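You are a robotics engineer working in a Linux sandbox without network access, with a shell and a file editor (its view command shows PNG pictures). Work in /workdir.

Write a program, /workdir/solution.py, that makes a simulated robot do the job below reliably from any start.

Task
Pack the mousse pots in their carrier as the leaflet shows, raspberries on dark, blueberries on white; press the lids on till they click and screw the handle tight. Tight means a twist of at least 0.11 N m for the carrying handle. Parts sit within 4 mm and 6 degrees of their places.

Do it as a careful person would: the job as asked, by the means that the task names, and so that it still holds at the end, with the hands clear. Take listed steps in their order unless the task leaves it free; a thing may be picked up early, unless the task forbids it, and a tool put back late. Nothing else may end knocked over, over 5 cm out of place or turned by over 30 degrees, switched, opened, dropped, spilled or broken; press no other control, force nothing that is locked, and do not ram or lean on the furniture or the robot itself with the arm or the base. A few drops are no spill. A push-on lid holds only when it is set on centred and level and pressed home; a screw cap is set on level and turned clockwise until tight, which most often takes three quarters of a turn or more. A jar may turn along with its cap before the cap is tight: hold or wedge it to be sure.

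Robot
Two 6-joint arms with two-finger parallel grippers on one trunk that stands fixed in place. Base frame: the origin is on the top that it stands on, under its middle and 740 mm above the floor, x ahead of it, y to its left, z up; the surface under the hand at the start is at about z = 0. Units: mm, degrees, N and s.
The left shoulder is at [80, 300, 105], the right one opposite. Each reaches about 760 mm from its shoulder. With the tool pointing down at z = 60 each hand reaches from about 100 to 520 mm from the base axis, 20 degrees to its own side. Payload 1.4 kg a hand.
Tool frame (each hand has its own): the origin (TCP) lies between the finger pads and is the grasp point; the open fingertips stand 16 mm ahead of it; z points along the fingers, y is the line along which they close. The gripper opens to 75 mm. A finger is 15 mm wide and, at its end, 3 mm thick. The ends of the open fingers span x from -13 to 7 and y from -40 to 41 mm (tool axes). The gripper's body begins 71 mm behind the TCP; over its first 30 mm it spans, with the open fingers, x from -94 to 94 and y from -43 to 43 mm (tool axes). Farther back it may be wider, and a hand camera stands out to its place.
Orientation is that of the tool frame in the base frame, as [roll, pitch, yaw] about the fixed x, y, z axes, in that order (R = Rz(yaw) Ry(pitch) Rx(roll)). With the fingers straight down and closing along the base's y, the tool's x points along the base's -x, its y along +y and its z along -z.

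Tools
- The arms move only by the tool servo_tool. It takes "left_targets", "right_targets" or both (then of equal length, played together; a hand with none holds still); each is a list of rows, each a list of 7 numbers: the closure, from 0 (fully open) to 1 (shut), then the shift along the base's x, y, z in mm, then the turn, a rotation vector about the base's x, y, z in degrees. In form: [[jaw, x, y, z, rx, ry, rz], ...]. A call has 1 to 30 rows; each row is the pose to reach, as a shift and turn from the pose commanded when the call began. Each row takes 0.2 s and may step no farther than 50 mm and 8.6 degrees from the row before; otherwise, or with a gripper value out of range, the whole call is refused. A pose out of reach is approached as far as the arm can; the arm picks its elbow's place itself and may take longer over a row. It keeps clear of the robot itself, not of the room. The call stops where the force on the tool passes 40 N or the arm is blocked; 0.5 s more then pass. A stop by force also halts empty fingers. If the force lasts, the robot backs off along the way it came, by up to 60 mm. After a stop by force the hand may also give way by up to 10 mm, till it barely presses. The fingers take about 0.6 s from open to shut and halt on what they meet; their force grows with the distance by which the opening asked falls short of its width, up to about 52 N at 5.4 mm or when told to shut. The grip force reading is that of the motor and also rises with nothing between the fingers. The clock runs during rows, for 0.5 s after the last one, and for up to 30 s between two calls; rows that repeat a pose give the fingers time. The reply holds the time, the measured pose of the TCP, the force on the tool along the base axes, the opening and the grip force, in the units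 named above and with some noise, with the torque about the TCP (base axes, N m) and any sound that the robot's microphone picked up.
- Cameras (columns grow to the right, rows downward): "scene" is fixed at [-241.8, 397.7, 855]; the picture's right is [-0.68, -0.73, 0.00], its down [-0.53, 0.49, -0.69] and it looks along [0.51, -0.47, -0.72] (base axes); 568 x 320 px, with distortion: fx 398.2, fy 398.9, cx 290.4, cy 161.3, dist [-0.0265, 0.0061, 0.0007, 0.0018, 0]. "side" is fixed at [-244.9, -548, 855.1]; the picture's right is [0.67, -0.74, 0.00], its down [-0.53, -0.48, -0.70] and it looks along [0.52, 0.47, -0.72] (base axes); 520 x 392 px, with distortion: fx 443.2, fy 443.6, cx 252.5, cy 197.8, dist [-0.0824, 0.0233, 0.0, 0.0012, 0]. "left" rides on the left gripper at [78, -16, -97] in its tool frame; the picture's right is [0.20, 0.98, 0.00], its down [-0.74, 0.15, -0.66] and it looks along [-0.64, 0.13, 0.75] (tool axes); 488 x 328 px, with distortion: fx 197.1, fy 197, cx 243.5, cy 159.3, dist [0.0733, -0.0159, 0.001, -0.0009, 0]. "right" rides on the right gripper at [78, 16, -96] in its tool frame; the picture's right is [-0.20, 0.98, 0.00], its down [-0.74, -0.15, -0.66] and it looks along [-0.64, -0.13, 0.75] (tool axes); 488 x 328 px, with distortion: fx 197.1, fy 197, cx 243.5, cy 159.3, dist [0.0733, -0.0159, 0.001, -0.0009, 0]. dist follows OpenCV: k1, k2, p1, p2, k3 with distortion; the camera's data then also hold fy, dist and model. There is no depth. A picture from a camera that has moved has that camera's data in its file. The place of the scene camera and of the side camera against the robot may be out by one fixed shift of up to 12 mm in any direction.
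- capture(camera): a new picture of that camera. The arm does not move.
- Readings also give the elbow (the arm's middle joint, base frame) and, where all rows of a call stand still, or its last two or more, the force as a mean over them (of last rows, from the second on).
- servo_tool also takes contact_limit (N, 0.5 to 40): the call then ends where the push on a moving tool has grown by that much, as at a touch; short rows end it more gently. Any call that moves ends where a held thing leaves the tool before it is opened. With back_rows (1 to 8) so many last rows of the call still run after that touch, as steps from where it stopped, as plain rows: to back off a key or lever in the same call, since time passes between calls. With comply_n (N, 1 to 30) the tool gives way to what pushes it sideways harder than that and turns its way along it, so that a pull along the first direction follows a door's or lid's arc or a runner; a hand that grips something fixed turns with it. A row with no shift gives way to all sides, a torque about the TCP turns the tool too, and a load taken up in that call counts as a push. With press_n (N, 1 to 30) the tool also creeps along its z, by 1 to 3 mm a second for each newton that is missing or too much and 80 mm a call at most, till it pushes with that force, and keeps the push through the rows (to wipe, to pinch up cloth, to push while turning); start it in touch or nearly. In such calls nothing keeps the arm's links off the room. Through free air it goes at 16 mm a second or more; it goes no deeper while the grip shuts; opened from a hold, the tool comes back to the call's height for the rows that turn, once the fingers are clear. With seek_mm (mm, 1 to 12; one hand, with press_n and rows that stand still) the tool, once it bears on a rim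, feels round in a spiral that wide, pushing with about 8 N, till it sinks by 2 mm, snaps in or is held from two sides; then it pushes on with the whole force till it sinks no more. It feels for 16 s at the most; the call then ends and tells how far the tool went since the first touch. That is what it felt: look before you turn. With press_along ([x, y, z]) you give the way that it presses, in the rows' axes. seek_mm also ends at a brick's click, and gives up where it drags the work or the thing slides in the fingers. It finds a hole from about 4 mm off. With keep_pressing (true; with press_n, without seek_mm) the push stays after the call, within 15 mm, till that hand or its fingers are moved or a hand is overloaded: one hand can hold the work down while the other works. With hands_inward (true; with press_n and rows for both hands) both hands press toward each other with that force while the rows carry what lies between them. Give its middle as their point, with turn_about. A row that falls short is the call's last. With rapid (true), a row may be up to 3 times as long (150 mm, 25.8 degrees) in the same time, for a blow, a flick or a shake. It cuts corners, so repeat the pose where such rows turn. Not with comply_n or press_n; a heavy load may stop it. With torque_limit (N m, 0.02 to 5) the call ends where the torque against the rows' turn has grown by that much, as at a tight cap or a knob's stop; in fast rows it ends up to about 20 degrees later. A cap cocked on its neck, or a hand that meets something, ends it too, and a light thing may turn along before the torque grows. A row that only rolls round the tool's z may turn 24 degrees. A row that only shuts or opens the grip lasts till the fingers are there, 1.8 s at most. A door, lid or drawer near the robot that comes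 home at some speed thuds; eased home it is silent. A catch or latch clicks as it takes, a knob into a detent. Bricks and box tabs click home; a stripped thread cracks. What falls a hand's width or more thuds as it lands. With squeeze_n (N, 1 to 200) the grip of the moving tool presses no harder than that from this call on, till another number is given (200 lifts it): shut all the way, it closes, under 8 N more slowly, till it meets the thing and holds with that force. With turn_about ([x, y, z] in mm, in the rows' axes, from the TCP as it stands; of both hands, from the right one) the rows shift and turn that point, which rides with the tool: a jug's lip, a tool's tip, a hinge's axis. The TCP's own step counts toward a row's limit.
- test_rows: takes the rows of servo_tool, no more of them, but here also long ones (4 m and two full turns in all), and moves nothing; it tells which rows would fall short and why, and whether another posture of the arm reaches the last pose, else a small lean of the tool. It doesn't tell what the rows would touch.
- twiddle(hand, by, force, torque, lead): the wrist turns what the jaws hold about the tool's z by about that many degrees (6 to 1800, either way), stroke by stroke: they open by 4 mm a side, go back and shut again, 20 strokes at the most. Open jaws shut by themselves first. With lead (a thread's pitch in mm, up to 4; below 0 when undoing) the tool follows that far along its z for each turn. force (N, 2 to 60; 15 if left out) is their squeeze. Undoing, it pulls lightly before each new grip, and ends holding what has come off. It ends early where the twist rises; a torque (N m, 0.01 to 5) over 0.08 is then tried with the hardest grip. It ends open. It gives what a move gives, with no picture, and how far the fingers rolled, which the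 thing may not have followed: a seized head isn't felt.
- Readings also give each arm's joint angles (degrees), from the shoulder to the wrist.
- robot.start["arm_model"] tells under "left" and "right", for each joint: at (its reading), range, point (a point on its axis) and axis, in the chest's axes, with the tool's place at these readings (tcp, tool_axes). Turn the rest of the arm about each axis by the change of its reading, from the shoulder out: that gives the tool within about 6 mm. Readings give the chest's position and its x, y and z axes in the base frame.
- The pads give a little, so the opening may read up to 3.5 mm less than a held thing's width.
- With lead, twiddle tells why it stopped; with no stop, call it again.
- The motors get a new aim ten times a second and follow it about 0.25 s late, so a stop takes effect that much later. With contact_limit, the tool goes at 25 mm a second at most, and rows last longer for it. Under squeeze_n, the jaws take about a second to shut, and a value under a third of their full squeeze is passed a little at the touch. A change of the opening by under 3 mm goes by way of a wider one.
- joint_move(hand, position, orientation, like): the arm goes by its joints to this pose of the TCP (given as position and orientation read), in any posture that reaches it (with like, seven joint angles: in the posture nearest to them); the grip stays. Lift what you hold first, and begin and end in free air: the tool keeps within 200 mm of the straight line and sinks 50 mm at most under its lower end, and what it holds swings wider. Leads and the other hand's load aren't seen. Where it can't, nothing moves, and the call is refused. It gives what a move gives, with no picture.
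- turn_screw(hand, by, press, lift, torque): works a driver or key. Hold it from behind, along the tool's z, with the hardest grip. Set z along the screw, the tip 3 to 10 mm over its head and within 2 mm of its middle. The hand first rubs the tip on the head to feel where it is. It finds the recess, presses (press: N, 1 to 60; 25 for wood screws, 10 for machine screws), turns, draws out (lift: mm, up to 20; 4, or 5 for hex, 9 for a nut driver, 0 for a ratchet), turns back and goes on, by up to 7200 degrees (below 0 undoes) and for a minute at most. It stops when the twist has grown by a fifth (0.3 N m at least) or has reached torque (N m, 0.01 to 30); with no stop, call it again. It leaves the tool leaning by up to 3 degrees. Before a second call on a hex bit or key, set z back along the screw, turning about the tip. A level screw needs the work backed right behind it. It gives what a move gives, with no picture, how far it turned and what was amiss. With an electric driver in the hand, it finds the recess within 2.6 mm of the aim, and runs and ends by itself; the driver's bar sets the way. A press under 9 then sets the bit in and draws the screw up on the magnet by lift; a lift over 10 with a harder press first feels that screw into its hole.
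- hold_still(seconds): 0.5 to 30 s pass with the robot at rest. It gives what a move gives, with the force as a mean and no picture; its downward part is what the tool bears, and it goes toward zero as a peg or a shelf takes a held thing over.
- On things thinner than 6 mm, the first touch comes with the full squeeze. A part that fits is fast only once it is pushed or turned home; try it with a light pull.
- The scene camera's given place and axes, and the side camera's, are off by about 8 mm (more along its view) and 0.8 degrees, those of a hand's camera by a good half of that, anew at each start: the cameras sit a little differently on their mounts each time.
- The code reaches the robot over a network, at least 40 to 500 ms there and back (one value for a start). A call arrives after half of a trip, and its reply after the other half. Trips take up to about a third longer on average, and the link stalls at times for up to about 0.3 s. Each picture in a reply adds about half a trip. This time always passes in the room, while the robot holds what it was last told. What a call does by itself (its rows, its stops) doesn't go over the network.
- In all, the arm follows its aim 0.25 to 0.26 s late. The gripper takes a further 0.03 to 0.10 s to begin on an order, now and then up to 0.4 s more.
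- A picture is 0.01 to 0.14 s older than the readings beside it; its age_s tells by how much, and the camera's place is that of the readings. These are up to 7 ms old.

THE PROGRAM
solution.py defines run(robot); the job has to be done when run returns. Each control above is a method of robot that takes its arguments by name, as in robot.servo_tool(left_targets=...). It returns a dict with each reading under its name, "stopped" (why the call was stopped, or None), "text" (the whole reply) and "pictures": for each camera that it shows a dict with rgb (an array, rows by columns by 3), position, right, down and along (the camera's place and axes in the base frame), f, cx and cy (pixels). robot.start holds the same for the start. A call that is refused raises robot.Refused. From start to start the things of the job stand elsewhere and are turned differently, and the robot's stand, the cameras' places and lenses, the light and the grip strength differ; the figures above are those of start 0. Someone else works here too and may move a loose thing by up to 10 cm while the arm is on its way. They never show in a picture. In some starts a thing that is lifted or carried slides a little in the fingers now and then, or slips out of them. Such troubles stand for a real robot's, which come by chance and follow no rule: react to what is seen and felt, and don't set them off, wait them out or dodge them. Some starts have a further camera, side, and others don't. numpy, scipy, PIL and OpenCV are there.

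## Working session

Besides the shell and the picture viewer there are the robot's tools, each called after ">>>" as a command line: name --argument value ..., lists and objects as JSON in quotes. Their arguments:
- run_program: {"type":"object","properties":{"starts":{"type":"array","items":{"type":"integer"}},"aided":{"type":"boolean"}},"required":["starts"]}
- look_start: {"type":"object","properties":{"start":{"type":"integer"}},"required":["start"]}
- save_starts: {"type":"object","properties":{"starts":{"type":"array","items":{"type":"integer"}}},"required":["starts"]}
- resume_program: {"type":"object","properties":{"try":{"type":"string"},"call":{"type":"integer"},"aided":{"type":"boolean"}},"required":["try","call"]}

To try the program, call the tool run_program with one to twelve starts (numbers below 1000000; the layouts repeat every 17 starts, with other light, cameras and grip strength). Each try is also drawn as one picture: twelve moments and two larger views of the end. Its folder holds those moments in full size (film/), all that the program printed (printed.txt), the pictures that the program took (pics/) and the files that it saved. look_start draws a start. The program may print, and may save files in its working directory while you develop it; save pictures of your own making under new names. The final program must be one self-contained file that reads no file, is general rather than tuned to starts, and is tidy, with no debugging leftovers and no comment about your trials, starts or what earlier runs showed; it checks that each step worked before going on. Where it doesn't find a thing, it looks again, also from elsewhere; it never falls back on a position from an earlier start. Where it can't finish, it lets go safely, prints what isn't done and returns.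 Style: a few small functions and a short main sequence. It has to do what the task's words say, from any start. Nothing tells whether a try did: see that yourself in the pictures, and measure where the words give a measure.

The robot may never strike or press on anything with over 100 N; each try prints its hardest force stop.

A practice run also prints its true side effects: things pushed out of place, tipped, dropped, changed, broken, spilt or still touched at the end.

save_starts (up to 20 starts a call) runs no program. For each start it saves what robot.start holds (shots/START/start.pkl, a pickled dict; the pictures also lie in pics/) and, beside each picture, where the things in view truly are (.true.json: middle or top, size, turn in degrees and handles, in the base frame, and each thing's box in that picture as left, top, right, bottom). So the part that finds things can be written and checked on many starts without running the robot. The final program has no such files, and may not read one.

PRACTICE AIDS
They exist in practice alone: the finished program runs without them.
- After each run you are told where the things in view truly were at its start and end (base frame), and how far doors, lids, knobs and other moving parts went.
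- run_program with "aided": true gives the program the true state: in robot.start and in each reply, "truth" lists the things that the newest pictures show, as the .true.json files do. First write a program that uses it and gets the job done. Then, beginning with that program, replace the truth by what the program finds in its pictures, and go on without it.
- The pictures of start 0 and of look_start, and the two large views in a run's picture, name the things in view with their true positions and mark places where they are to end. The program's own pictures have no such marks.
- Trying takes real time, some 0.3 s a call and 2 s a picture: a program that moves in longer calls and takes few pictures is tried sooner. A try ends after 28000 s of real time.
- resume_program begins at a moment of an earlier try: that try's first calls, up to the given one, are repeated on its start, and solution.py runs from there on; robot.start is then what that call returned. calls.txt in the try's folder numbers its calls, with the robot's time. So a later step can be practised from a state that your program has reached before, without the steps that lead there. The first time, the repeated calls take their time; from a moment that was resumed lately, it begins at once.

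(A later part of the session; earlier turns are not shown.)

```bash
cd /workdir; ls; wc -l n/*.py n/exp/*.py; cat mk; cat n/x_aid.py
```

```text
calls.pkl
cl
data.pkl
lg
log.txt
mk
n
n_bak_0830
n_bak_1150
pics
rs
runs
shots
solution.py
src
start0
tools
v
  114 n/a_geo.py
  208 n/b_vis.py
  271 n/c_arm.py
  333 n/f_see.py
   80 n/g_cal.py
  132 n/h_plan.py
  374 n/i_do.py
   68 n/x_aid.py
   13 n/exp/b1.py
    9 n/exp/b2.py
    9 n/exp/b3.py
   20 n/exp/b4.py
   27 n/exp/chaos.py
   16 n/exp/e3.py
    9 n/exp/e4.py
    5 n/exp/e5.py
    6 n/exp/e6.py
   12 n/exp/e7.py
   10 n/exp/e8.py
   16 n/exp/e9.py
 1732 total
#!/bin/sh
cat n/[a-w]_*.py n/x_aid.py ${1:+n/exp/$1.py} | grep -v "print('cal'" | sed "s/print('calib', x.round(1), /print('calib', [len(s) for s in sights.values()], /" > solution.py
python3 -c "exec(open('solution.py').read())"


np.set_printoptions(suppress=True,linewidth=200,precision=2)
NAMES={'pot carrier':'carrier','dark mousse pot':'dark pot','white mousse pot':'white pot','raspberry':'raspberry','blueberry':'blueberry','dome lid':'lid','carrying handle':'handle'}
import pickle,builtins
LOG=[]; CALLS=[None]
def print(*a,**k):
    s=' '.join(map(str,a))
    if not LOG: return builtins.print(*a,**k)
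    LOG[0].write(s+'\n'); LOG[0].flush()
    if s.startswith('STEP'): LOG[1]+=1
    if s.startswith(('Trying','Stopped','Traceback','DONE')): builtins.print(LOG[1],s.replace('Trying again: ','')[:900])
class Spy:
    def __init__(s,r): s.r=r; s.start=r.start; s.Refused=r.Refused; s.truth=r.start.get('truth'); s.n=0; LOG[:]=open('log.txt','w'),0
    def __getattr__(s,n):
        def f(**k):
            r=getattr(s.r,n)(**k); s.n+=1; CALLS.append((n,k,{a:b for a,b in r.items() if a not in('pictures','truth')}))
            if n=='capture': s.truth=r.get('truth')
            elif n!='test_rows' and (r.get('heard') or r['stopped'] or 'out of reach' in r['text'] or 'leant' in r['text']): print(f'  ! #{s.n}',extra(r)[:200])
            return r
        return f
def tpose(t): return shift(*t['centre'][:2],t['foot_top_z'][0]+24*('carrier' in t['name']))@turn(z=(t['yaw']+45)%90-45)
def things(T,k): return [t for t in T or [] if NAMES.get(t['name'])==k]
STD=('position','orientation','ft_force','mean force','torque','grip_width','gripper_force','joint angles','elbow','joints allow','chest','time_s')
def extra(r): return (' | '.join(l for l in r['text'].split('\n') if not any(s in l.split(':')[0] and len(l.split(':')[0])<55 for s in STD))).replace('the force on the tool changed by as much as was asked','touch').replace("; the commanded pose now lies on the row's line, as far along as the tool got",'')
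def say(a,tag,T=None):
    r=a.reply; h=a.hand
    print(f"  #{a.robot.n} t{r['time_s']:.0f} {tag}",a.pose[:3,3].round(1) if T is None else np.r_[a.error(T),to_vector(a.pose@inv(T))[3:]].round(1),'F',r[h+'_ft_force'],'w',a.width,'c',a.clicks)
HEIGHT={'dark pot':58,'white pot':58,'raspberry':20,'blueberry':17,'lid':32,'handle':114}
def note(tag,thing,v):
    c=apply(thing.pose,(0,0,HEIGHT[thing.kind]/2)); L=things(v.truth,thing.kind); s=''
    if L: t=min(L,key=lambda t:norm(c-t['centre'])); s=f"| err {(c-t['centre']).round(1)} T{t['tilt']}"
    v.tag=(tag.split()[0],thing.kind,thing.pose); print(f'  v{VIEWS.index(v)} {tag} {c.round(1)} T{tilt(thing.pose):.1f} s{thing.score:.2f}',s)
def note_carrier(scene,seen,score,v):
    L=things(v.truth,'carrier'); print(f'    carrier s{score:.2f}',np.r_[(seen-scene.carrier)[:3,3],to_vector(inv(scene.carrier)@seen)[5]].round(1),'| err',(seen-tpose(L[0]))[:3,3].round(1) if L else '')
def note_scene(scene): print('SCENE',scene.carrier[:2,3].round(1),round(heading(scene.carrier[:,0])),*[f'{t.kind[0]}{t.middle.round()}T{tilt(t.pose):.0f}s{t.score:.2f}' for t in scene.things])
VIEWS=[]
_look=Arm.look
def look(self,thing=None):
    v=_look(self,thing); v.truth=self.robot.truth; v.width=self.width; v.n=self.robot.n; VIEWS.append(v); sc=self.scene
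    v.state=sc and dict(carrier=sc.carrier,things=[(t.kind,t.pose,t.score,t.seat if t.packed else None) for t in sc.things],held=self.held and sc.things.index(self.held),in_hand=self.in_hand)
    return v
Arm.look=look
def dump(robot,arms,**k):
    sc=arms[0].scene; pickle.dump(CALLS,open('calls.pkl','wb'))
    pickle.dump(dict(k,board=sc and sc.board,room=sc and sc.room.astype('f2'),truth=robot.start.get('truth'),arms=[{k:v for k,v in a.__dict__.items() if k not in('robot','reply','other','scene','held')} for a in arms],
      views=[dict(hand=v.arm.hand,q=v.q,width=v.width,n=v.n,truth=v.truth,state=v.state,tag=getattr(v,'tag',''),lens={k:x for k,x in v.picture.items() if k!='rgb'}) for v in VIEWS]),open('data.pkl','wb'))


def restore(robot,S):
    arms=[]; r=robot.hold_still(seconds=0.5); sc=Scene.__new__(Scene); st=S['state']; robot.n+=S['n']
    sc.carrier,sc.board,sc.room,sc.things=st['carrier'],S['board'],S['room'].astype('f4'),[]
    for (k,P,s,seat),pl in zip(st['things'],sum(LEAFLET.values(),[])):
        t=Thing(k,pl); t.pose,t.score,t.packed=P,s,seat is not None; sc.things.append(t)
    for x in S['arms']:
        a=Arm.__new__(Arm); a.__dict__.update(x); a.robot=robot; a.clicks=sum(t.packed and t.kind=='lid' for t in sc.things)*(not arms); a.read(r); a.aim=a.q; a.scene=sc; a.held=None; a.opening=a.width; arms.append(a)
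        if a.hand==S['hand'] and st['held'] is not None: a.held=sc.things[st['held']]; a.in_hand=st['in_hand']; a.opening=0
    arms[0].other,arms[1].other=arms[::-1]
    return sc,arms

def true_off(v,th,arm):
    if not v.truth or not things(v.truth,th.kind): return ''
    t=min(things(v.truth,th.kind),key=lambda t:norm(th.middle-t['centre'])); C=tpose(things(v.truth,'carrier')[0])
    P=[p['centre'] for k in('dark pot','white pot') for p in things(v.truth,k)] if th.kind[-3:] in('rry','lid') else [apply(C,(*w,0)) for w in WELLS+[(0,0)]]
    return f"true {min((np.subtract(t['centre'],p)[:2] for p in P),key=norm).round(1)} z{t['centre'][2]} T{t['tilt']}"

def give_up(scene,thing):
    print('Stopped: GIVE UP',thing.kind); raise KeyError
```

```bash
cd /workdir; cat n/i_do.py
```

```text
# ---------------------------------------------------------------- handling

def seek(scene, arms, thing):
    """Looks from above till a thing is seen: where it was last, then ever farther off."""
    stops = np.array([[*product((170, 330, 490), range(-680, 851, 170), [CLEAR_HEIGHT])]])
    stops = sorted(stops[scene.clearance(stops) > 0][:, :2], key=lambda xy: norm(xy - thing.middle[:2]))
    stops, views = [thing.middle[:2]] * 2 + stops, []
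    while stops and len(views) < 40:
        xy = stops.pop(0)
        new = look_at(arms, np.r_[xy, max(thing.middle[2], 0)], CLEAR_HEIGHT + 25, views, thing)
        views += new
        scene.update(views[-3:])
        if new and thing.score > SURE:
            if norm(thing.middle[:2] - xy) < 40:
                return new
            stops.insert(0, thing.middle[:2])
    raise Trouble(f"a {thing.kind} can't be found")


def seek_missing(scene, arms):
    """Looks for what has not been seen yet, so that no hand runs into it."""
    for thing in scene.things:
        if thing.score < SURE:
            with suppress(Trouble):
                seek(scene, arms, thing)


def close_view(arms, thing, before):
    top = -bottom(thing.kind, DOWN @ thing.pose)
    return look_at(arms, thing.middle, top + 35, before, thing)


def inspect(scene, arms, thing):
    """Finds a thing's pose; from close by and several sides unless it plainly stands upright."""
    views = seek(scene, arms, thing)
    for n in range(5):
        pose, thing.score = recognise(scene, views, thing.kind, thing.middle[:2])
        if thing.score > SURE - 0.05:
            thing.pose = pose
        elif n >= 2:
            note('none', thing, views[-1])  #D
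            raise Trouble(f"what looked like a {thing.kind} is none")
        note('seen', thing, views[-1])  #D
        if n == 4 or tilt(thing.pose) < 3 and thing.score > 0.6 - 0.1 * n and "berry" not in thing.kind:
            break
        views += close_view(arms, thing, views)
    if "pot" in thing.kind and tilt(thing.pose) > 60:
        thing.pose = mouth_first(views[-4:], thing)
    if "berry" in thing.kind:
        thing.pose = berry_pose(views[-4:], thing)


def sight_seat(scene, views, thing, least=-1):
    """Where these views show a thing's seat, by the well, pot or stud there; the scene follows the carrier."""
    shape = scene.carrier_shape(without=thing)
    seen, score = best_fit(views, shape, [scene.carrier], LEVEL)
    note_carrier(scene, seen, score, views[-1])  #D
    if score < SURE - 0.05 or norm((seen - scene.carrier)[:3, 3]) > 9:
        raise Trouble("the carrier is not where it was")
    scene.move_carrier(seen)
    near = parts_at(shape[1:], thing.seat[:2, 3]) + [part for part in shape if not part[1]]
    seen, score = fit(views, near, seen, UPRIGHT, reaches=(4, 2, 2))
    print(f'    local s{score:.2f}', (seen @ thing.seat)[:3, 3], 'must' * (least > 0))  #D
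    if score < least:
        raise Mishap("a place in the carrier is not as it should be")
    return seen @ thing.seat


def review(scene, arms):
    """Looks for the carrier from high up, in case it was moved."""
    views = []
    for _ in range(5):
        views += look_at(arms, scene.carrier[:3, 3], 220, views)
        if not views:
            break
        guess = find_carrier(views)
        guess = guess @ turn(z=90 * round(heading((inv(guess) @ scene.carrier)[:, 0]) / 90))
        seen, score = best_fit(views, scene.carrier_shape(), [scene.carrier, guess], LEVEL)
        note_carrier(scene, seen, score, views[-1])  #D
        if score > SURE:
            return scene.move_carrier(seen)
    raise Trouble("the carrier can't be found")


def release(arm, opening):
    """Opens the fingers and draws them away upward."""
    arm.held = None
    arm.grip(min(opening, 75))
    arm.line(lifted(arm.pose), 8)


def pick(move):
    arm, thing, spec = move.arm, move.thing, move.thing.spec
    arm.opening = move.opening
    arm.visit(lifted(thing.pose @ move.grasp))
    seen, thing.score = fit([arm.look(thing)], SHAPES[thing.kind], thing.pose, UPRIGHT, reaches=(6, 3, 2, 2))
    if thing.score < SURE - 0.1:
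        note('gone', thing, VIEWS[-1])  #D
        raise Trouble(f"the {thing.kind} is no longer where it was")
    thing.pose, grasp = seen, seen @ move.grasp
    note('hover', thing, VIEWS[-1])  #D
    arm.align(lifted(grasp, 30))
    if arm.feel(grasp) < 7:
        arm.settle(grasp)
    say(arm, 'round', grasp)  #D
    if norm(arm.error(grasp)) < 6:
        arm.grip(0, squeeze_n=spec.squeeze)
    say(arm, 'grip', grasp)  #D
    if abs(arm.width - spec.width) > 5:
        release(arm, move.opening)
        raise Trouble(f"the fingers missed the {thing.kind}")
    in_hand = inv(arm.pose) @ seen
    arm.held, arm.origin = thing, arm.pose
    arm.in_hand = shift(y=-apply(in_hand, (0, 0, spec.grip))[1]) @ in_hand
    thing.pose = arm.pose @ arm.in_hand; note('gripped', thing, arm.look())  #D
    arm.line(lifted(arm.pose), 15)


def check_grip(view):
    """Sees whether the held thing has slid down or swung between the fingers."""
    arm, thing = view.arm, view.arm.held
    axes = shift(*apply(thing.pose, (0, 0, thing.spec.grip))) @ turn(z=heading(arm.pose[:, 1]) - 90)
    views, shape = [View(view.picture, view.pose, "pot" in thing.kind)], SHAPES[thing.kind]
    swing = 0.01 if "berry" in thing.kind else 8
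    guesses = [axes @ shift(z=-drop) @ turn(y=swing * k) @ inv(axes) @ thing.pose for drop in (0, 6) for k in range(-2, 3)]
    seen, score = best_fit(views, shape, guesses, (0.5, 0.1, 4, 0.3, swing / 2, 0.1), axes)
    still = fit(views, shape, thing.pose, [0.01] * 6, reaches=(4, 2, 2))[1]
    old = thing.pose  #D
    if score > max(still + thing.spec.doubt, 0.5):
        thing.pose, arm.in_hand = seen, inv(arm.pose) @ seen
    note(f'held {score:.2f}/{still:.2f} {to_vector(inv(axes) @ seen @ inv(old) @ axes).round(1)}', thing, view)  #D


def insert(scene, move):
    """Eases the held thing into its place in the carrier; where it lands on the lip, it is tried a little aside."""
    arm, thing, spec, clicks = move.arm, move.thing, move.thing.spec, move.arm.clicks
    spin = inv(scene.carrier @ thing.seat) @ move.goal
    arm.visit(arm.raised(move.goal @ inv(arm.in_hand)))
    view = arm.look()
    if view.quality(move.goal[:3, 3]).item():
        sight_seat(scene, [view], thing)
    for attempt in range(8):
        arm.line(lifted(scene.carrier @ thing.seat @ spin @ inv(arm.in_hand)))
        view = arm.look()
        check_grip(view)
        goal = sight_seat(scene, [view], thing, 0.08 if spec.seat > 10 else -1) @ spin
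        target = shift(*apply(turn(z=137 * attempt), (max(attempt - 0.7, 0) ** 0.5, 0, 0))) @ goal @ inv(arm.in_hand)
        arm.align(shift(z=spec.lip + 5) @ target)
        if arm.feel(shift(z=spec.lip - 6.5) @ target) < 4 or arm.clicks > clicks:
            say(arm, 'lip', target)  #D
            if thing.kind == "lid":
                push_till_click(arm, target, clicks)
            else:
                arm.feel(shift(z=-spec.push) @ target)
            if spec.push < 0:
                arm.settle(shift(z=-spec.push) @ target)
            say(arm, 'down', target)  #D
            return release(arm, letting_go(arm.width))
        say(arm, 'MISS', target)  #D
    raise Mishap(f"the {thing.kind} doesn't go into its place")


def push_till_click(arm, T, clicks):
    """Pushes down from T, harder by and by; eases off slowly, for the carrier tips where it overhangs the board."""
    depth = -4
    while arm.clicks <= clicks and arm.force[2] < 16 and depth < 40:
        depth += 4
        arm.command(between([arm.aim, arm.joints_for(shift(z=-depth) @ T)], 4))
        say(arm, f'push {depth}', T)  #D
    while arm.force[2] > 3 and depth > 0:
        depth -= 2
        arm.command(between([arm.aim, arm.joints_for(shift(z=-depth) @ T)], 3))
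        say(arm, f'push {depth}', T)  #D


def press_lid(arms, lid):
    """Presses on the middle of a lid with shut fingers."""
    poses = [tool(apply(lid.pose, (0, 0, 32)), *way) @ inv(shift(*FINGERTIP)) for way in product(range(0, 360, 15), range(0, 50, 10))]
    arm, on_top = first_reached(arms, poses, [efforts(arm, poses, 0, lid, rise=25) for arm in arms])
    if arm:
        arm.opening = 0
        arm.visit(lifted(on_top, 25))
        arm.align(shift(z=8) @ on_top)
        say(arm, 'PRESS', on_top)  #D
        push_till_click(arm, on_top, arm.clicks)
        arm.line(lifted(on_top, 25), 15)


def latch_lids(scene, arms):
    """Presses on the lids, the latest first, till as many have clicked and not popped off again as are on."""
    lids = [thing for thing in scene.things if thing.packed and thing.kind == "lid"]
    untried = list(lids)
    while sum(arm.clicks for arm in arms) < len(lids):
        if not untried:
            lids[-1].packed = False
            raise Trouble("a lid doesn't click")
        press_lid(arms, untried.pop())


def set_down(arm, T):
    arm.visit(lifted(T))
    arm.align(shift(z=8) @ T)
    arm.feel(T)
    say(arm, 'set', T)  #D
    release(arm, letting_go(arm.width))


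def put_back(arms):
    for arm in arms:
        if arm.held:
            set_down(arm, arm.origin)


def check_seat(scene, arms, thing, views):
    """Sees whether a thing is in its seat; a berry, which nothing guides, is looked at from several sides."""
    berry = "berry" in thing.kind
    for _ in range(1 + 2 * berry - len(views)):
        views += close_view(arms, thing, views)
    seen, score = best_fit(views, SHAPES[thing.kind], [scene.carrier @ thing.seat], UPRIGHT)
    thing.pose, thing.score = seen, score  #D
    for v in views: note('seat', thing, v)  #D
    thing.score = 1  #D
    for view in views:
        view.hide(SHAPES[thing.kind], seen)
    off = norm((seen - sight_seat(scene, views, thing))[:2, 3])
    print(f'    off {off:.1f}', true_off(views[-1], thing, None))  #D
    thing.pose = seen
    if score < SURE - 0.1 or off > (min(1.75 + 0.25 * thing.failures, 3.2) if berry else 6):
        thing.packed, thing.score = False, score
        raise (Trouble if score > SURE else Mishap)(f"the {thing.kind} is off its place")


def bring(scene, arms, thing):
    """Brings a thing to its seat, or to a free spot if it has to be gripped anew."""
    inspect(scene, arms, thing)
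    move = plan(scene, arms, thing)
    pick(move)
    if move.final:
        insert(scene, move)
        thing.packed, thing.score = True, 1
        check_seat(scene, arms, thing, [move.arm.look(thing)])
    else:
        set_down(move.arm, move.goal @ inv(move.arm.in_hand))


def pack(scene, arms):
    """Packs all things in the leaflet's order; after a mishap, those that it may have knocked are checked again."""
    doubtful = scene.uppermost()
    upset = bool(doubtful)
    while waiting := doubtful + [thing for thing in scene.things if not thing.packed]:
        thing = waiting[0]
        if not thing.attempts: print('STEP', thing.kind, thing.seat[:2, 3], arms[0].robot.n)  #D
        thing.attempts += 1
        if thing.failures > 7: give_up(scene, thing); doubtful = []; continue  #D
        if thing.attempts > 20:
            raise Trouble(f"a {thing.kind} could not be packed")
        try:
            if upset:
                put_back(arms)
                review(scene, arms)
            if thing.packed:
                check_seat(scene, arms, thing, [])
            else:
                bring(scene, arms, thing)
            doubtful, upset = doubtful[1:], False
            if not doubtful:
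                latch_lids(scene, arms)
        except Trouble as trouble:
            print(f"Trying again: {trouble}.")
            thing.failures, upset = thing.failures + 1, True
            doubtful = scene.uppermost() if isinstance(trouble, Mishap) else [thing] * thing.packed + doubtful[1:]


def stroke_for(scene, arms, handle):
    """The arm and the tool's poses for the longest easy clockwise stroke on the handle."""
    spec, strokes = handle.spec, []
    for arm, lean in product(arms, range(0, 45, 5)):
        grasp = tool((0, 0, spec.grip + 2), 0, lean) @ shift(z=-spec.depth)
        poses = [scene.carrier @ spin @ grasp for spin in SPINS[::-1]] * 2
        costs = efforts(arm, poses, spec.width + 20, handle, rise=0)
        for i, n in product(range(len(SPINS)), range(4, 17, 2)):
            cost = costs[i:i + n + 1].max() - n
            if cost < np.inf and margin(arm.joints_for(lifted(poses[i + n // 2]))) > 2:
                strokes.append((cost, arm, poses[i:i + n + 1]))
    for _, arm, poses in sorted(strokes, key=lambda stroke: stroke[0])[:200]:
        middle = poses[len(poses) // 2]
        if arm.reaches(lifted(middle), poses[0]) and arm.reaches(lifted(middle), poses[-1]):
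            print(' stroke', arm.hand, len(poses), round(tilt(DOWN @ middle)), arm.joints_for(poses[0]).round(), arm.joints_for(poses[-1]).round())  #D
            return arm, poses
    raise Trouble("there is no way to turn the handle")


def screw(scene, arms):
    """Turns the handle stroke by stroke, with a grip that slips before it does harm, till the twist stays high."""
    handle, spec = scene.things[-1], KINDS["handle"]
    arm, poses = stroke_for(scene, arms, handle)
    middle = len(poses) // 2
    arm.opening = spec.width + 20
    arm.visit(lifted(poses[middle]))
    seen, score = best_fit([arm.look(handle)], SHAPES["handle"], [scene.carrier @ handle.seat], UPRIGHT)
    handle.pose, handle.score = seen, score; note('screw', handle, VIEWS[-1]); handle.score = 1  #D
    if score < SURE - 0.1:
        raise Trouble("the handle is not where it was")
    moved = shift(*(seen - scene.carrier)[:2, 3])
    free, pressed = (between([arm.joints_for(shift(z=z) @ moved @ T) for T in poses], 2) for z in (0, -3))
    arm.feel(moved @ poses[middle])
    at, tight, turned = 2 * middle, 0, 0
    while tight < 4 and turned < 2200:
        arm.follow(free[at - 1::-1])
        arm.settle(arm.pose_at(free[0]))
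        arm.grip(0, squeeze_n=24)
        if abs(arm.width - spec.width) > 5:
            break
        at, lead, log = 1, arm.aim - free[0], []
        while tight < 4 and at < len(pressed):
            rows = pressed[at:at + (1 if tight else 3)]
            arm.command(rows + lead / 2)
            twist = arm.reply[arm.hand + "_torque"][2]
            tight = tight + 1 + (twist > 0.3) if twist > 0.18 else 0
            at, turned = at + len(rows), turned + 5 * len(rows)
            log.append(arm.reply[arm.hand + "_torque"][2])  #D
        say(arm, f'stroke {turned} {log}', arm.pose_at(free[at - 1]))  #D
        arm.grip(spec.width + 16)
    arm.follow(free[np.linspace(at - 1, 2 * middle, abs(at - 1 - 2 * middle) + 1, dtype=int)])
    arm.line(lifted(arm.pose), 15)
    if tight < 4:
        raise Trouble("the handle doesn't get tight")


# ---------------------------------------------------------------- the job

def retry(step, *arguments):
    for _ in range(2):
        try:
            return step(*arguments)
        except Trouble as trouble:
            print(f"Trying again: {trouble}.")
    return step(*arguments)


def assemble(scene, arms):
    pack(scene, arms)
    print('STEP screw')  #D
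    screw(scene, arms)
    latch_lids(scene, arms)


def stand_back(arms):
    put_back(arms)
    for arm in arms:
        arm.park()


def run(robot):
    robot = Spy(robot)  #D
    arms, scene = [Arm(robot, hand) for hand in SIDE], None
    arms[0].other, arms[1].other = arms[::-1]
    try:
        scene = retry(get_bearings, arms)
        note_scene(scene)  #D
        seek_missing(scene, arms)
        note_scene(scene)  #D
        retry(assemble, scene, arms)
        print('DONE')  #D
    except Trouble as trouble:
        left_over = [thing.kind for thing in scene.things if not thing.packed] if scene else LEAFLET
        print(f"Stopped: {trouble}. Not done:", *(f"{kind}," for kind in left_over), "tightening the handle.")
    except Exception:  #D
        import traceback; print(traceback.format_exc())  #D
    dump(robot, arms)  #D
    try:
        retry(stand_back, arms)
    except Trouble as trouble:
        print(f"The arms stay where they are: {trouble}.")
```

```bash
cd /workdir; cat n/f_see.py
```

```text
# ---------------------------------------------------------------- finding things

CELL = 4
GRID = np.dstack(np.mgrid[60:660:CELL, -720:860:CELL]).astype(float)
# Redness, yellowness and brightness against the board's, and their spread.
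HUES = {
    "board": ((0, 0, 0), (0.025, 0.04, 0.25)),
    "table": ((0.07, 0.04, -0.25), (0.045, 0.06, 0.3)),
    "carrier": ((0.13, -0.04, -0.75), (0.05, 0.06, 0.3)),
    "dark pot": ((0.02, -0.18, -0.62), (0.05, 0.05, 0.3)),
    "white pot": ((-0.09, -0.09, 0.15), (0.03, 0.045, 0.3)),
    "lid": ((-0.11, -0.22, -0.05), (0.04, 0.05, 0.35)),
    "handle": ((0.24, 1.1, -0.5), (0.12, 0.4, 0.5)),
    "raspberry": ((0.69, -0.36, -0.9), (0.2, 0.12, 0.5)),
    "blueberry": ((-0.28, -0.73, -0.73), (0.1, 0.15, 0.5)),
    "robot": ((-0.17, -0.32, -1), (0.05, 0.07, 0.5)),
}
# middle: height of the spot that shows its hue; solid: rings (inner and outer radius, bottom, top);
# grip: height at which it is held, depth: how far ahead of the TCP; seat: its foot above the carrier's top;
# lip: how far above its seat it lands if it misses; push: how far beyond its seat the hand aims;
# doubt: by how much a fit must be better to believe that it has moved in the fingers;
# tips: the tilts at which it may be set down.
Spec = namedtuple("Spec", "middle solid grip depth width squeeze seat lip push doubt tips")
POT = Spec(28, [(-27, 26.5, 0, 50), (19, 25, 50, 58)], 44, 0, 52, 30, -16, 14.5, 2, 0.1, [0, 12, 24, 88])
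KINDS = {
    "dark pot": POT,
    "white pot": POT,
    "raspberry": Spec(9.5, [(-11, 11, 0, 20)], 9.5, 10.5, 20.5, 6, 34, 8, -1, 0.1, range(0, 181, 12)),
    "blueberry": Spec(8.5, [(-11, 10.5, 0, 17)], 8.5, 10.5, 20, 6, 34, 8, -1, 0.1, range(0, 181, 12)),
    "lid": Spec(16, [(-27, 27, 0, 32)], 8, 11, 52.5, 35, 34, 9.5, 0, 0.15, [0, 12, 24, 90]),
    "handle": Spec(8, [(-13, 13, 0, 15), (-5, 5, 15, 88), (-18, 18, 88, 114)], 102, 3, 34.5, 45, 4, 8, 2, -0.05, [0]),
}
# A fallen handle whose knob is hemmed in is held by its stem and laid down in the open.
BY_STEM = [KINDS["handle"]._replace(solid=KINDS["handle"].solid[::2], grip=grip, depth=8, width=10, tips=[88])
           for grip in (55, 32)]
LEAFLET = {"dark pot": WELLS[2:], "white pot": WELLS[:2], "raspberry": WELLS[2:], "blueberry": WELLS[:2],
           "lid": WELLS, "handle": [(0, 0)]}
SURE = 0.4  # score from which a thing counts as seen
LEVEL = (15, 15, 0.3, 0.05, 0.05, 20)
UPRIGHT = (3, 3, 0.3, 0.05, 0.05, 0.05)
LEANING = (15, 15, 2, 4, 4, 30)
ANYHOW = (15, 15, 15, 15, 15, 15)


def grid_at(height):
    return np.dstack([GRID, 0 * GRID[..., 0] + height])


def blur(image, mm):
    return cv2.GaussianBlur(image, (0, 0), mm / CELL)


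def board_hue(views):
    """The hue of the brighter half of what lies in front of the robot."""
    points = grid_at(BOARD_TOP)
    ahead = (abs(GRID - (350, 60)) < (140, 190)).all(-1)
    hues = np.vstack([view.hues(points)[ahead & (view.quality(points) > 0.2)] for view in views])
    return np.median(hues[hues[:, 2] > np.median(hues[:, 2])], axis=0) - (0, 0, 0.1)


def likeness(views, height):
    """For each hue, a map from above of how far the views agree on it at this height."""
    means, spreads = np.array(list(HUES.values()), np.float32).transpose(1, 0, 2)
    points = grid_at(height)
    votes = np.zeros((*GRID.shape[:2], len(HUES)))
    for view in views:
        quality = view.quality(points)
        seen = quality > 0.05
        off = ((view.hues(points)[seen] - view.arm.board_hue)[:, None] - means) / spreads
        odds = (1 + (off**2).sum(-1) / 6) ** -4.5 / spreads.prod(1) ** 0.5
        votes[seen] += odds * (quality[seen] / odds.sum(1))[:, None]
    return dict(zip(HUES, np.moveaxis(votes, -1, 0) / (votes.sum(-1) + 0.03)))


def find_slab(like, half, yaws, top):
    """The pose of the rectangle that stands out most in a map."""
    span = np.arange(-(max(half) // CELL + 20), max(half) // CELL + 21) * CELL
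    best = []
    for yaw in yaws:
        out = (abs(np.dstack(np.meshgrid(span, span, indexing="ij")) @ turn(z=yaw)[:2, :2]) - half).max(-1)
        inside, rim = (out < 0) & (out > -50), (out > 0) & (out < 30)
        match = cv2.filter2D(like, -1, inside / inside.sum() - rim / rim.sum(), borderType=cv2.BORDER_CONSTANT)
        best.append((match.max(), yaw, *GRID.reshape(-1, 2)[match.argmax()]))
    _, yaw, x, y = max(best)
    return shift(x, y, top) @ turn(z=yaw)


def find_carrier(views):
    like = likeness(views, CARRIER_TOP)
    return find_slab(like["carrier"] + 0.7 * like["dark pot"], (88, 88), range(0, 90, 5), CARRIER_TOP)


def find_board(views):
    like = likeness(views, BOARD_TOP)
    guess = find_slab(like["board"] + like["white pot"], (160, 370), range(-20, 21, 2), BOARD_TOP)
    return fit(views, SHAPES["board"], guess, LEVEL)[0]


def along_grain(views, carrier):
    """The carrier's pose with x along its grain."""
    flat = np.dstack(np.mgrid[-80:81:2, -80:81:2])
    points = apply(carrier, np.dstack([flat, 0 * flat[..., 0]]))
    bare = (norm(abs(flat) - 49, axis=-1) > 33) & (norm(flat, axis=-1) > 22)
    streaks = np.hstack([abs(np.array(np.gradient(blur(view.hues(points)[..., 2], 5))))[:, bare & (view.quality(points) > 0.3)]
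                         for view in views])
    along_x, along_y = np.median(streaks, axis=1)
    return carrier @ turn(z=90 * (along_x > along_y))


def open_room(views):
    """A map of the distance to all that is large and not the table: wall, leaflet, unseen places."""
    like = likeness(views, 0)
    _, patches = cv2.connectedComponents(np.uint8(blur(like["board"] + like["table"] + like["carrier"], 4) > 0.4))
    other = np.pad(np.uint8(patches != np.bincount(patches[patches > 0]).argmax()), 41, "edge")
    large = cv2.morphologyEx(other, cv2.MORPH_OPEN, np.ones((41, 41)))[41:-41, 41:-41]
    large[:42] = large[42]  # the strip along the robot is partly hidden by it
    large[(abs(GRID) < (470, 415)).all(-1)] = 0  # the arms themselves stood here
    return CELL * (cv2.distanceTransform(1 - large, cv2.DIST_L2, 5) - cv2.distanceTransform(large, cv2.DIST_L2, 5))


def nearest_views(views, point, within=600):
    merit = [view.quality(point).item() / norm(view.pose[:3, 3] - point) for view in views]
    return [views[i] for i in np.argsort(merit)[::-1][:4] if merit[i] > 0.15 / within]


def bottom(kind, T):
    return min(apply(T, points)[:, 2].min() for points, _ in SHAPES[kind])


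def resting(kind, xy, level, tip, yaw=0):
    """The pose of a thing tipped toward the heading yaw, with its middle over xy and its lowest point on a level."""
    T = shift(*xy) @ turn(z=yaw) @ turn(y=tip) @ shift(z=-KINDS[kind].middle)
    return shift(z=level - bottom(kind, T)) @ T


def golden_rods(views, xy):
    """Poses of the handle near xy, however it leans, along lines in space that look golden in all views."""
    cells = np.moveaxis(np.mgrid[-120:121:CELL, -120:121:CELL, 0:140:CELL], 0, -1) + np.r_[xy, 0]
    points = cells.reshape(len(cells), -1, 3)
    shown = np.array([view.quality(points) > 0 for view in views])
    yellow = np.array([(view.hues(points) - view.arm.board_hue)[..., 1] for view in views])
    gold = ((np.clip(yellow / 0.2 - 1, 0, 1) * shown).sum(0) / (shown.sum(0) + 1)).reshape(cells.shape[:3])
    rods, lumps = ndimage.gaussian_filter(gold**3, 0.8), ndimage.gaussian_filter(gold**4, 2.2)
    peaks = lumps == ndimage.maximum_filter(lumps, 5)
    ways = np.array([turn(z=yaw) @ turn(y=tip) for yaw, tip in product(range(0, 360, 8), range(20, 180, 8))])
    for foot in cells[peaks][np.argsort(-lumps[peaks])][:6]:
        stems = foot - cells[0, 0, 0] + np.arange(12, 80, 8)[:, None, None] * ways[:, :3, 2]
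        yield shift(*foot) @ ways[ndimage.map_coordinates(rods, stems.T / CELL, order=1).sum(1).argmax()] @ shift(z=-8)


def recognise(scene, views, kind, xy):
    """Tries a kind of thing in the ways it can rest near xy, also across a step; gives the best pose and its score."""
    def attempt(guess, spread, doubt):
        T, score = fit(views, SHAPES[kind], guess, spread)
        axis = apply(T, np.linspace((0, 0, 6), (0, 0, KINDS[kind].solid[-1][3] - 6)))
        sunken = (axis[:, 2] < scene.ground(axis[:, :2]) - 2).any()
        unseen = min((np.mean(view.quality(axis) == 0) for view in views), default=1)
        return T, score - doubt - 0.1 * (spread != LEVEL and tilt(T) < 12) - 0.3 * (sunken + unseen)

    levels = np.unique(scene.ground(lathe((1, 0), (KINDS[kind].solid[0][1] + 8, 0), centre=xy)[:, :2]))
    views = nearest_views(views, np.r_[xy, levels[-1] + KINDS[kind].middle])
    flat = 0.1 * (len(levels) == 1)
    ways = [(0, 360, LEVEL, 0)]
    if "berry" not in kind:
        ways += [(180, 360, LEVEL, 0.05), (88, 30, LEVEL, 0.05), (22, 60, LEANING, 0.05 + flat)]
        ways += [(tip, step, LEANING, 0.08) for tip, step in ((42, 60), (158, 60), (78, 30), (98, 30)) if not flat]
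    attempts = [attempt(resting(kind, xy, level, tip, yaw), *rest)
                for level in levels for tip, step, *rest in ways for yaw in range(0, 360, step)]
    if kind == "handle" and len(views) > 1:
        attempts += [attempt(guess, ANYHOW, 0.08) for guess in golden_rods(views, xy)]
    return max(attempts, key=lambda result: result[1])


def mouth_first(views, thing):
    """The pose of a lying pot, turned the way round that fits better."""
    poses = [fit(views, SHAPES[thing.kind], shift(*thing.middle) @ turn(z=yaw) @ shift(*-thing.middle) @ thing.pose, LEVEL)[0] for yaw in (0, 180)]
    scores = [[fit([view], SHAPES[thing.kind][:2], T, LEVEL, reaches=(4, 3, 2, 2))[1] for view in views] for T in poses]
    print('  mouth', np.array(scores))  #D
    return poses[np.sum(scores, 1).argmax()]


def raspberry_match(view, T):
    """How closely a raspberry's outline, flat at its foot and pointed at its tip, follows the edges."""
    off, strength = view.edges(SHAPES["raspberry"], T, 3).T[:2]
    return np.minimum(strength / 0.12, 1) @ np.exp(-off**2) / (len(off) + 5)


def blueberry_match(view, T):
    """How much darker a blueberry's crown is than all round it; the more it faces the camera, the more is expected."""
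    crown = apply(T, lathe((2.7, 17.5)))
    back = view.pose[:3, 3] - crown.mean(0)
    facing = shift(*crown.mean(0)) @ turn(z=heading(back)) @ turn(y=heading((back[2], norm(back[:2]))))
    pixels = view.pixels(np.array([crown, apply(facing, lathe((5, 0)))]))
    ring, halo = np.log(sample(view.rgb, pixels) @ (0.4, 0.4, 0.2) + 0.02)
    shown = facing[:, 2] @ T[:, 2]
    return (np.clip(np.percentile(halo, 10) - np.percentile(ring, 40), -0.1, 0.3) - 0.07 * max(shown, 0)) * (shown > -0.3)


def berry_pose(views, thing):
    """The pose of a berry, with its axis the way that these close views show it."""
    kind, shape = thing.kind, SHAPES[thing.kind]
    match, tips = (raspberry_match, (90, 120, 150)) if kind == "raspberry" else (blueberry_match, (36, 72, 111))
    poses = [resting(kind, thing.middle[:2], bottom(kind, thing.pose), *way) for way in [(0, 0), *product(tips, range(0, 360, 12))]]
    scores = [np.mean([match(view, fit([view], shape, T, UPRIGHT, reaches=(4, 2))[0]) for view in views]) for T in poses]
    scores[0] += 0.025
    print(f'  axis {scores[0]:.2f} {max(scores[1:]):.2f}', round(tilt(poses[np.argmax(scores)])), round(heading(poses[np.argmax(scores)][:, 2])))  #D
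    return fit(views, shape, poses[np.argmax(scores)], UPRIGHT, reaches=(4, 2, 2))[0]


def parts_at(shape, xy):
    return [part for part in shape if norm(part[0].mean(0)[:2] - xy) < 5]


def box_distance(excess):
    return norm(np.maximum(excess, 0), axis=-1) + np.minimum(excess.max(-1), 0)


def ring_distance(points, rings):
    r, z = norm(points[..., :2], axis=-1), points[..., 2]
    return np.min([box_distance(np.stack([np.maximum(r0 - r, r - r1), np.maximum(z0 - z, z - z1)], -1))
                   for r0, r1, z0, z1 in rings], axis=0)


class Thing:
    """A part, its score when last seen, and its seat: the pose in the carrier where it belongs."""

    def __init__(self, kind, place):
        self.kind, self.spec, self.seat = kind, KINDS[kind], shift(*place, KINDS[kind].seat)
        self.pose, self.score, self.packed = shift(350, 0, -500), 0, False
        self.attempts = self.failures = 0

    @property
    def middle(self):
        return apply(self.pose, (0, 0, self.spec.middle))

    def columns(self, wider):
        return [lathe((r + wider, low), (r + wider, high - 5)) for hole, r, low, high in self.spec.solid if hole < 0]

    def distance(self, points):
        return ring_distance(apply(inv(self.pose), points), self.spec.solid)


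class Scene:
    """Where everything is."""

    def __init__(self, views, carrier):
        self.carrier, self.board, self.room = along_grain(views, carrier), find_board(views), open_room(views)
        self.things = [Thing(kind, place) for kind, places in LEAFLET.items() for place in places]
        self.update(views)

    def move_carrier(self, T):
        self.carrier = shift(*T[:2, 3], CARRIER_TOP) @ turn(z=heading(T[:, 0]))
        for thing in self.things:
            if thing.packed:
                thing.pose = self.carrier @ thing.seat

    def uppermost(self):
        """The last thing packed in each place."""
        return list({tuple(thing.seat[:2, 3]): thing for thing in self.things if thing.packed}.values())

    def columns(self, without):
        return [apply(thing.pose, column) for thing in self.things if thing.packed and thing is not without
                for column in thing.columns(3)]

    def carrier_shape(self, without=None):
        """The carrier with what is packed in it, and the columns by which these hide one another."""
        slab, *wells = SHAPES["carrier"]
        shape = [slab, *SHAPES["stud"]]
        for thing in self.things:
            if thing.packed and thing is not without:
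                parts = SHAPES[thing.kind] + [(column, None) for column in thing.columns(-3)]
                shape += [(apply(thing.seat, points), colour) for points, colour in parts]
        return shape + [(lathe((30, -24), (30, 0), centre=xy), None) if parts_at(shape, xy) else well
                        for well, xy in zip(wells, WELLS)]

    def ground(self, xy):
        """The height of what a thing would rest on."""
        points = np.concatenate([xy, 0 * xy[..., :1]], -1)
        on_board, on_carrier = (abs(apply(inv(T), points)[..., :2]) for T in (self.board, self.carrier))
        height = np.select([norm(on_carrier - 49, axis=-1) < 25, on_carrier.max(-1) < 88, (on_board < (160, 370)).all(-1)],
                           [CARRIER_TOP + POT.seat, CARRIER_TOP, BOARD_TOP])
        for thing in self.things:
            if thing.packed and "pot" in thing.kind:
                height[norm(xy - thing.pose[:2, 3], axis=-1) < 26] = CARRIER_TOP + KINDS["lid"].seat
        return height

    def clearance(self, points, without=None):
        """The distance of points from the table and all that stands on it.

        The leaflet leans back, and where the wall runs on unseen behind the robot, a sill may jut out of it.
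        """
        cells = (points[..., :2] - points[..., 2:] * (0.4, 0) - GRID[0, 0]) / CELL
        by_base = np.concatenate([points[..., :1] - 60, abs(points[..., 1:2]) - 300, points[..., 2:]], -1)
        room = sample(self.room, cells[..., ::-1]) - 5
        return np.min([points[..., 2], room, box_distance(np.stack([points[..., 0] + 45, room - 60], -1)),
                       box_distance(abs(apply(inv(self.board), points) + (0, 0, 15)) - (161, 371, 15)),
                       box_distance(abs(apply(inv(self.carrier), points) + (0, 0, 39)) - (89, 89, 39)),
                       box_distance(abs(by_base) - (40, 100, 20)), ring_distance(by_base, [(-45, 45, 0, 130)]),
                       ring_distance(points, [(-30, 30, 0, 900)]),
                       *(thing.distance(points) for thing in self.things if thing is not without)], axis=0)

    def sightings(self, views, kind, known):
        """Fits a kind of thing to the spots of its hue that no known thing explains."""
        size = KINDS[kind].solid[0][1]
        hues = likeness(views, self.ground(GRID) + KINDS[kind].middle)
        like = hues[kind] + 0.6 * hues["carrier"] * (kind == "dark pot")
        spots = blur(like, size / 2.5) - 0.6 * blur(like, size * 1.3)
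        peaks = (spots == cv2.dilate(spots, np.ones((9, 9)))) & (spots > 0.06) & (self.room > size - 5) & (GRID[..., 0] > 85 + 30 * (abs(abs(GRID[..., 1]) - 300) < 110))
        places = [xy for xy in GRID[peaks][np.argsort(-spots[peaks])]
                  if all(norm(xy - thing.middle[:2]) > size for thing in known if thing.kind == kind)]
        for xy in places[:len(LEAFLET[kind]) + 5]:
            yield *recognise(self, views, kind, xy), kind

    def update(self, views):
        """Checks the loose things against new views, and looks in them for those that are not where they were."""
        for thing in self.things:
            near = nearest_views(views, thing.middle, 100)
            if near and not thing.packed and thing.score > SURE:
                thing.score = fit(near, SHAPES[thing.kind], thing.pose, LEANING, reaches=(4, 2, 2))[1]
        known = [thing for thing in self.things if thing.score > SURE]
        kinds = [kind for kind in KINDS if any(thing.kind == kind and thing not in known for thing in self.things)]
        found = [sighting for kind in kinds for sighting in self.sightings(views, kind, known)]
        self.found = found  #D
        for pose, score, kind in sorted(found, key=lambda sighting: -sighting[1]):
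            middle = apply(pose, (0, 0, KINDS[kind].middle))
            lost = [thing for thing in self.things if thing.kind == kind and thing not in known]
            if lost and score > SURE and middle[0] < 650 and all(thing.distance(middle) > 0.7 * KINDS[kind].middle
                                             for thing in known if kind != "lid" or "berry" not in thing.kind):
                thing = min(lost, key=lambda thing: norm(middle - thing.middle))
                thing.pose, thing.score = pose, score
                known.append(thing)
```

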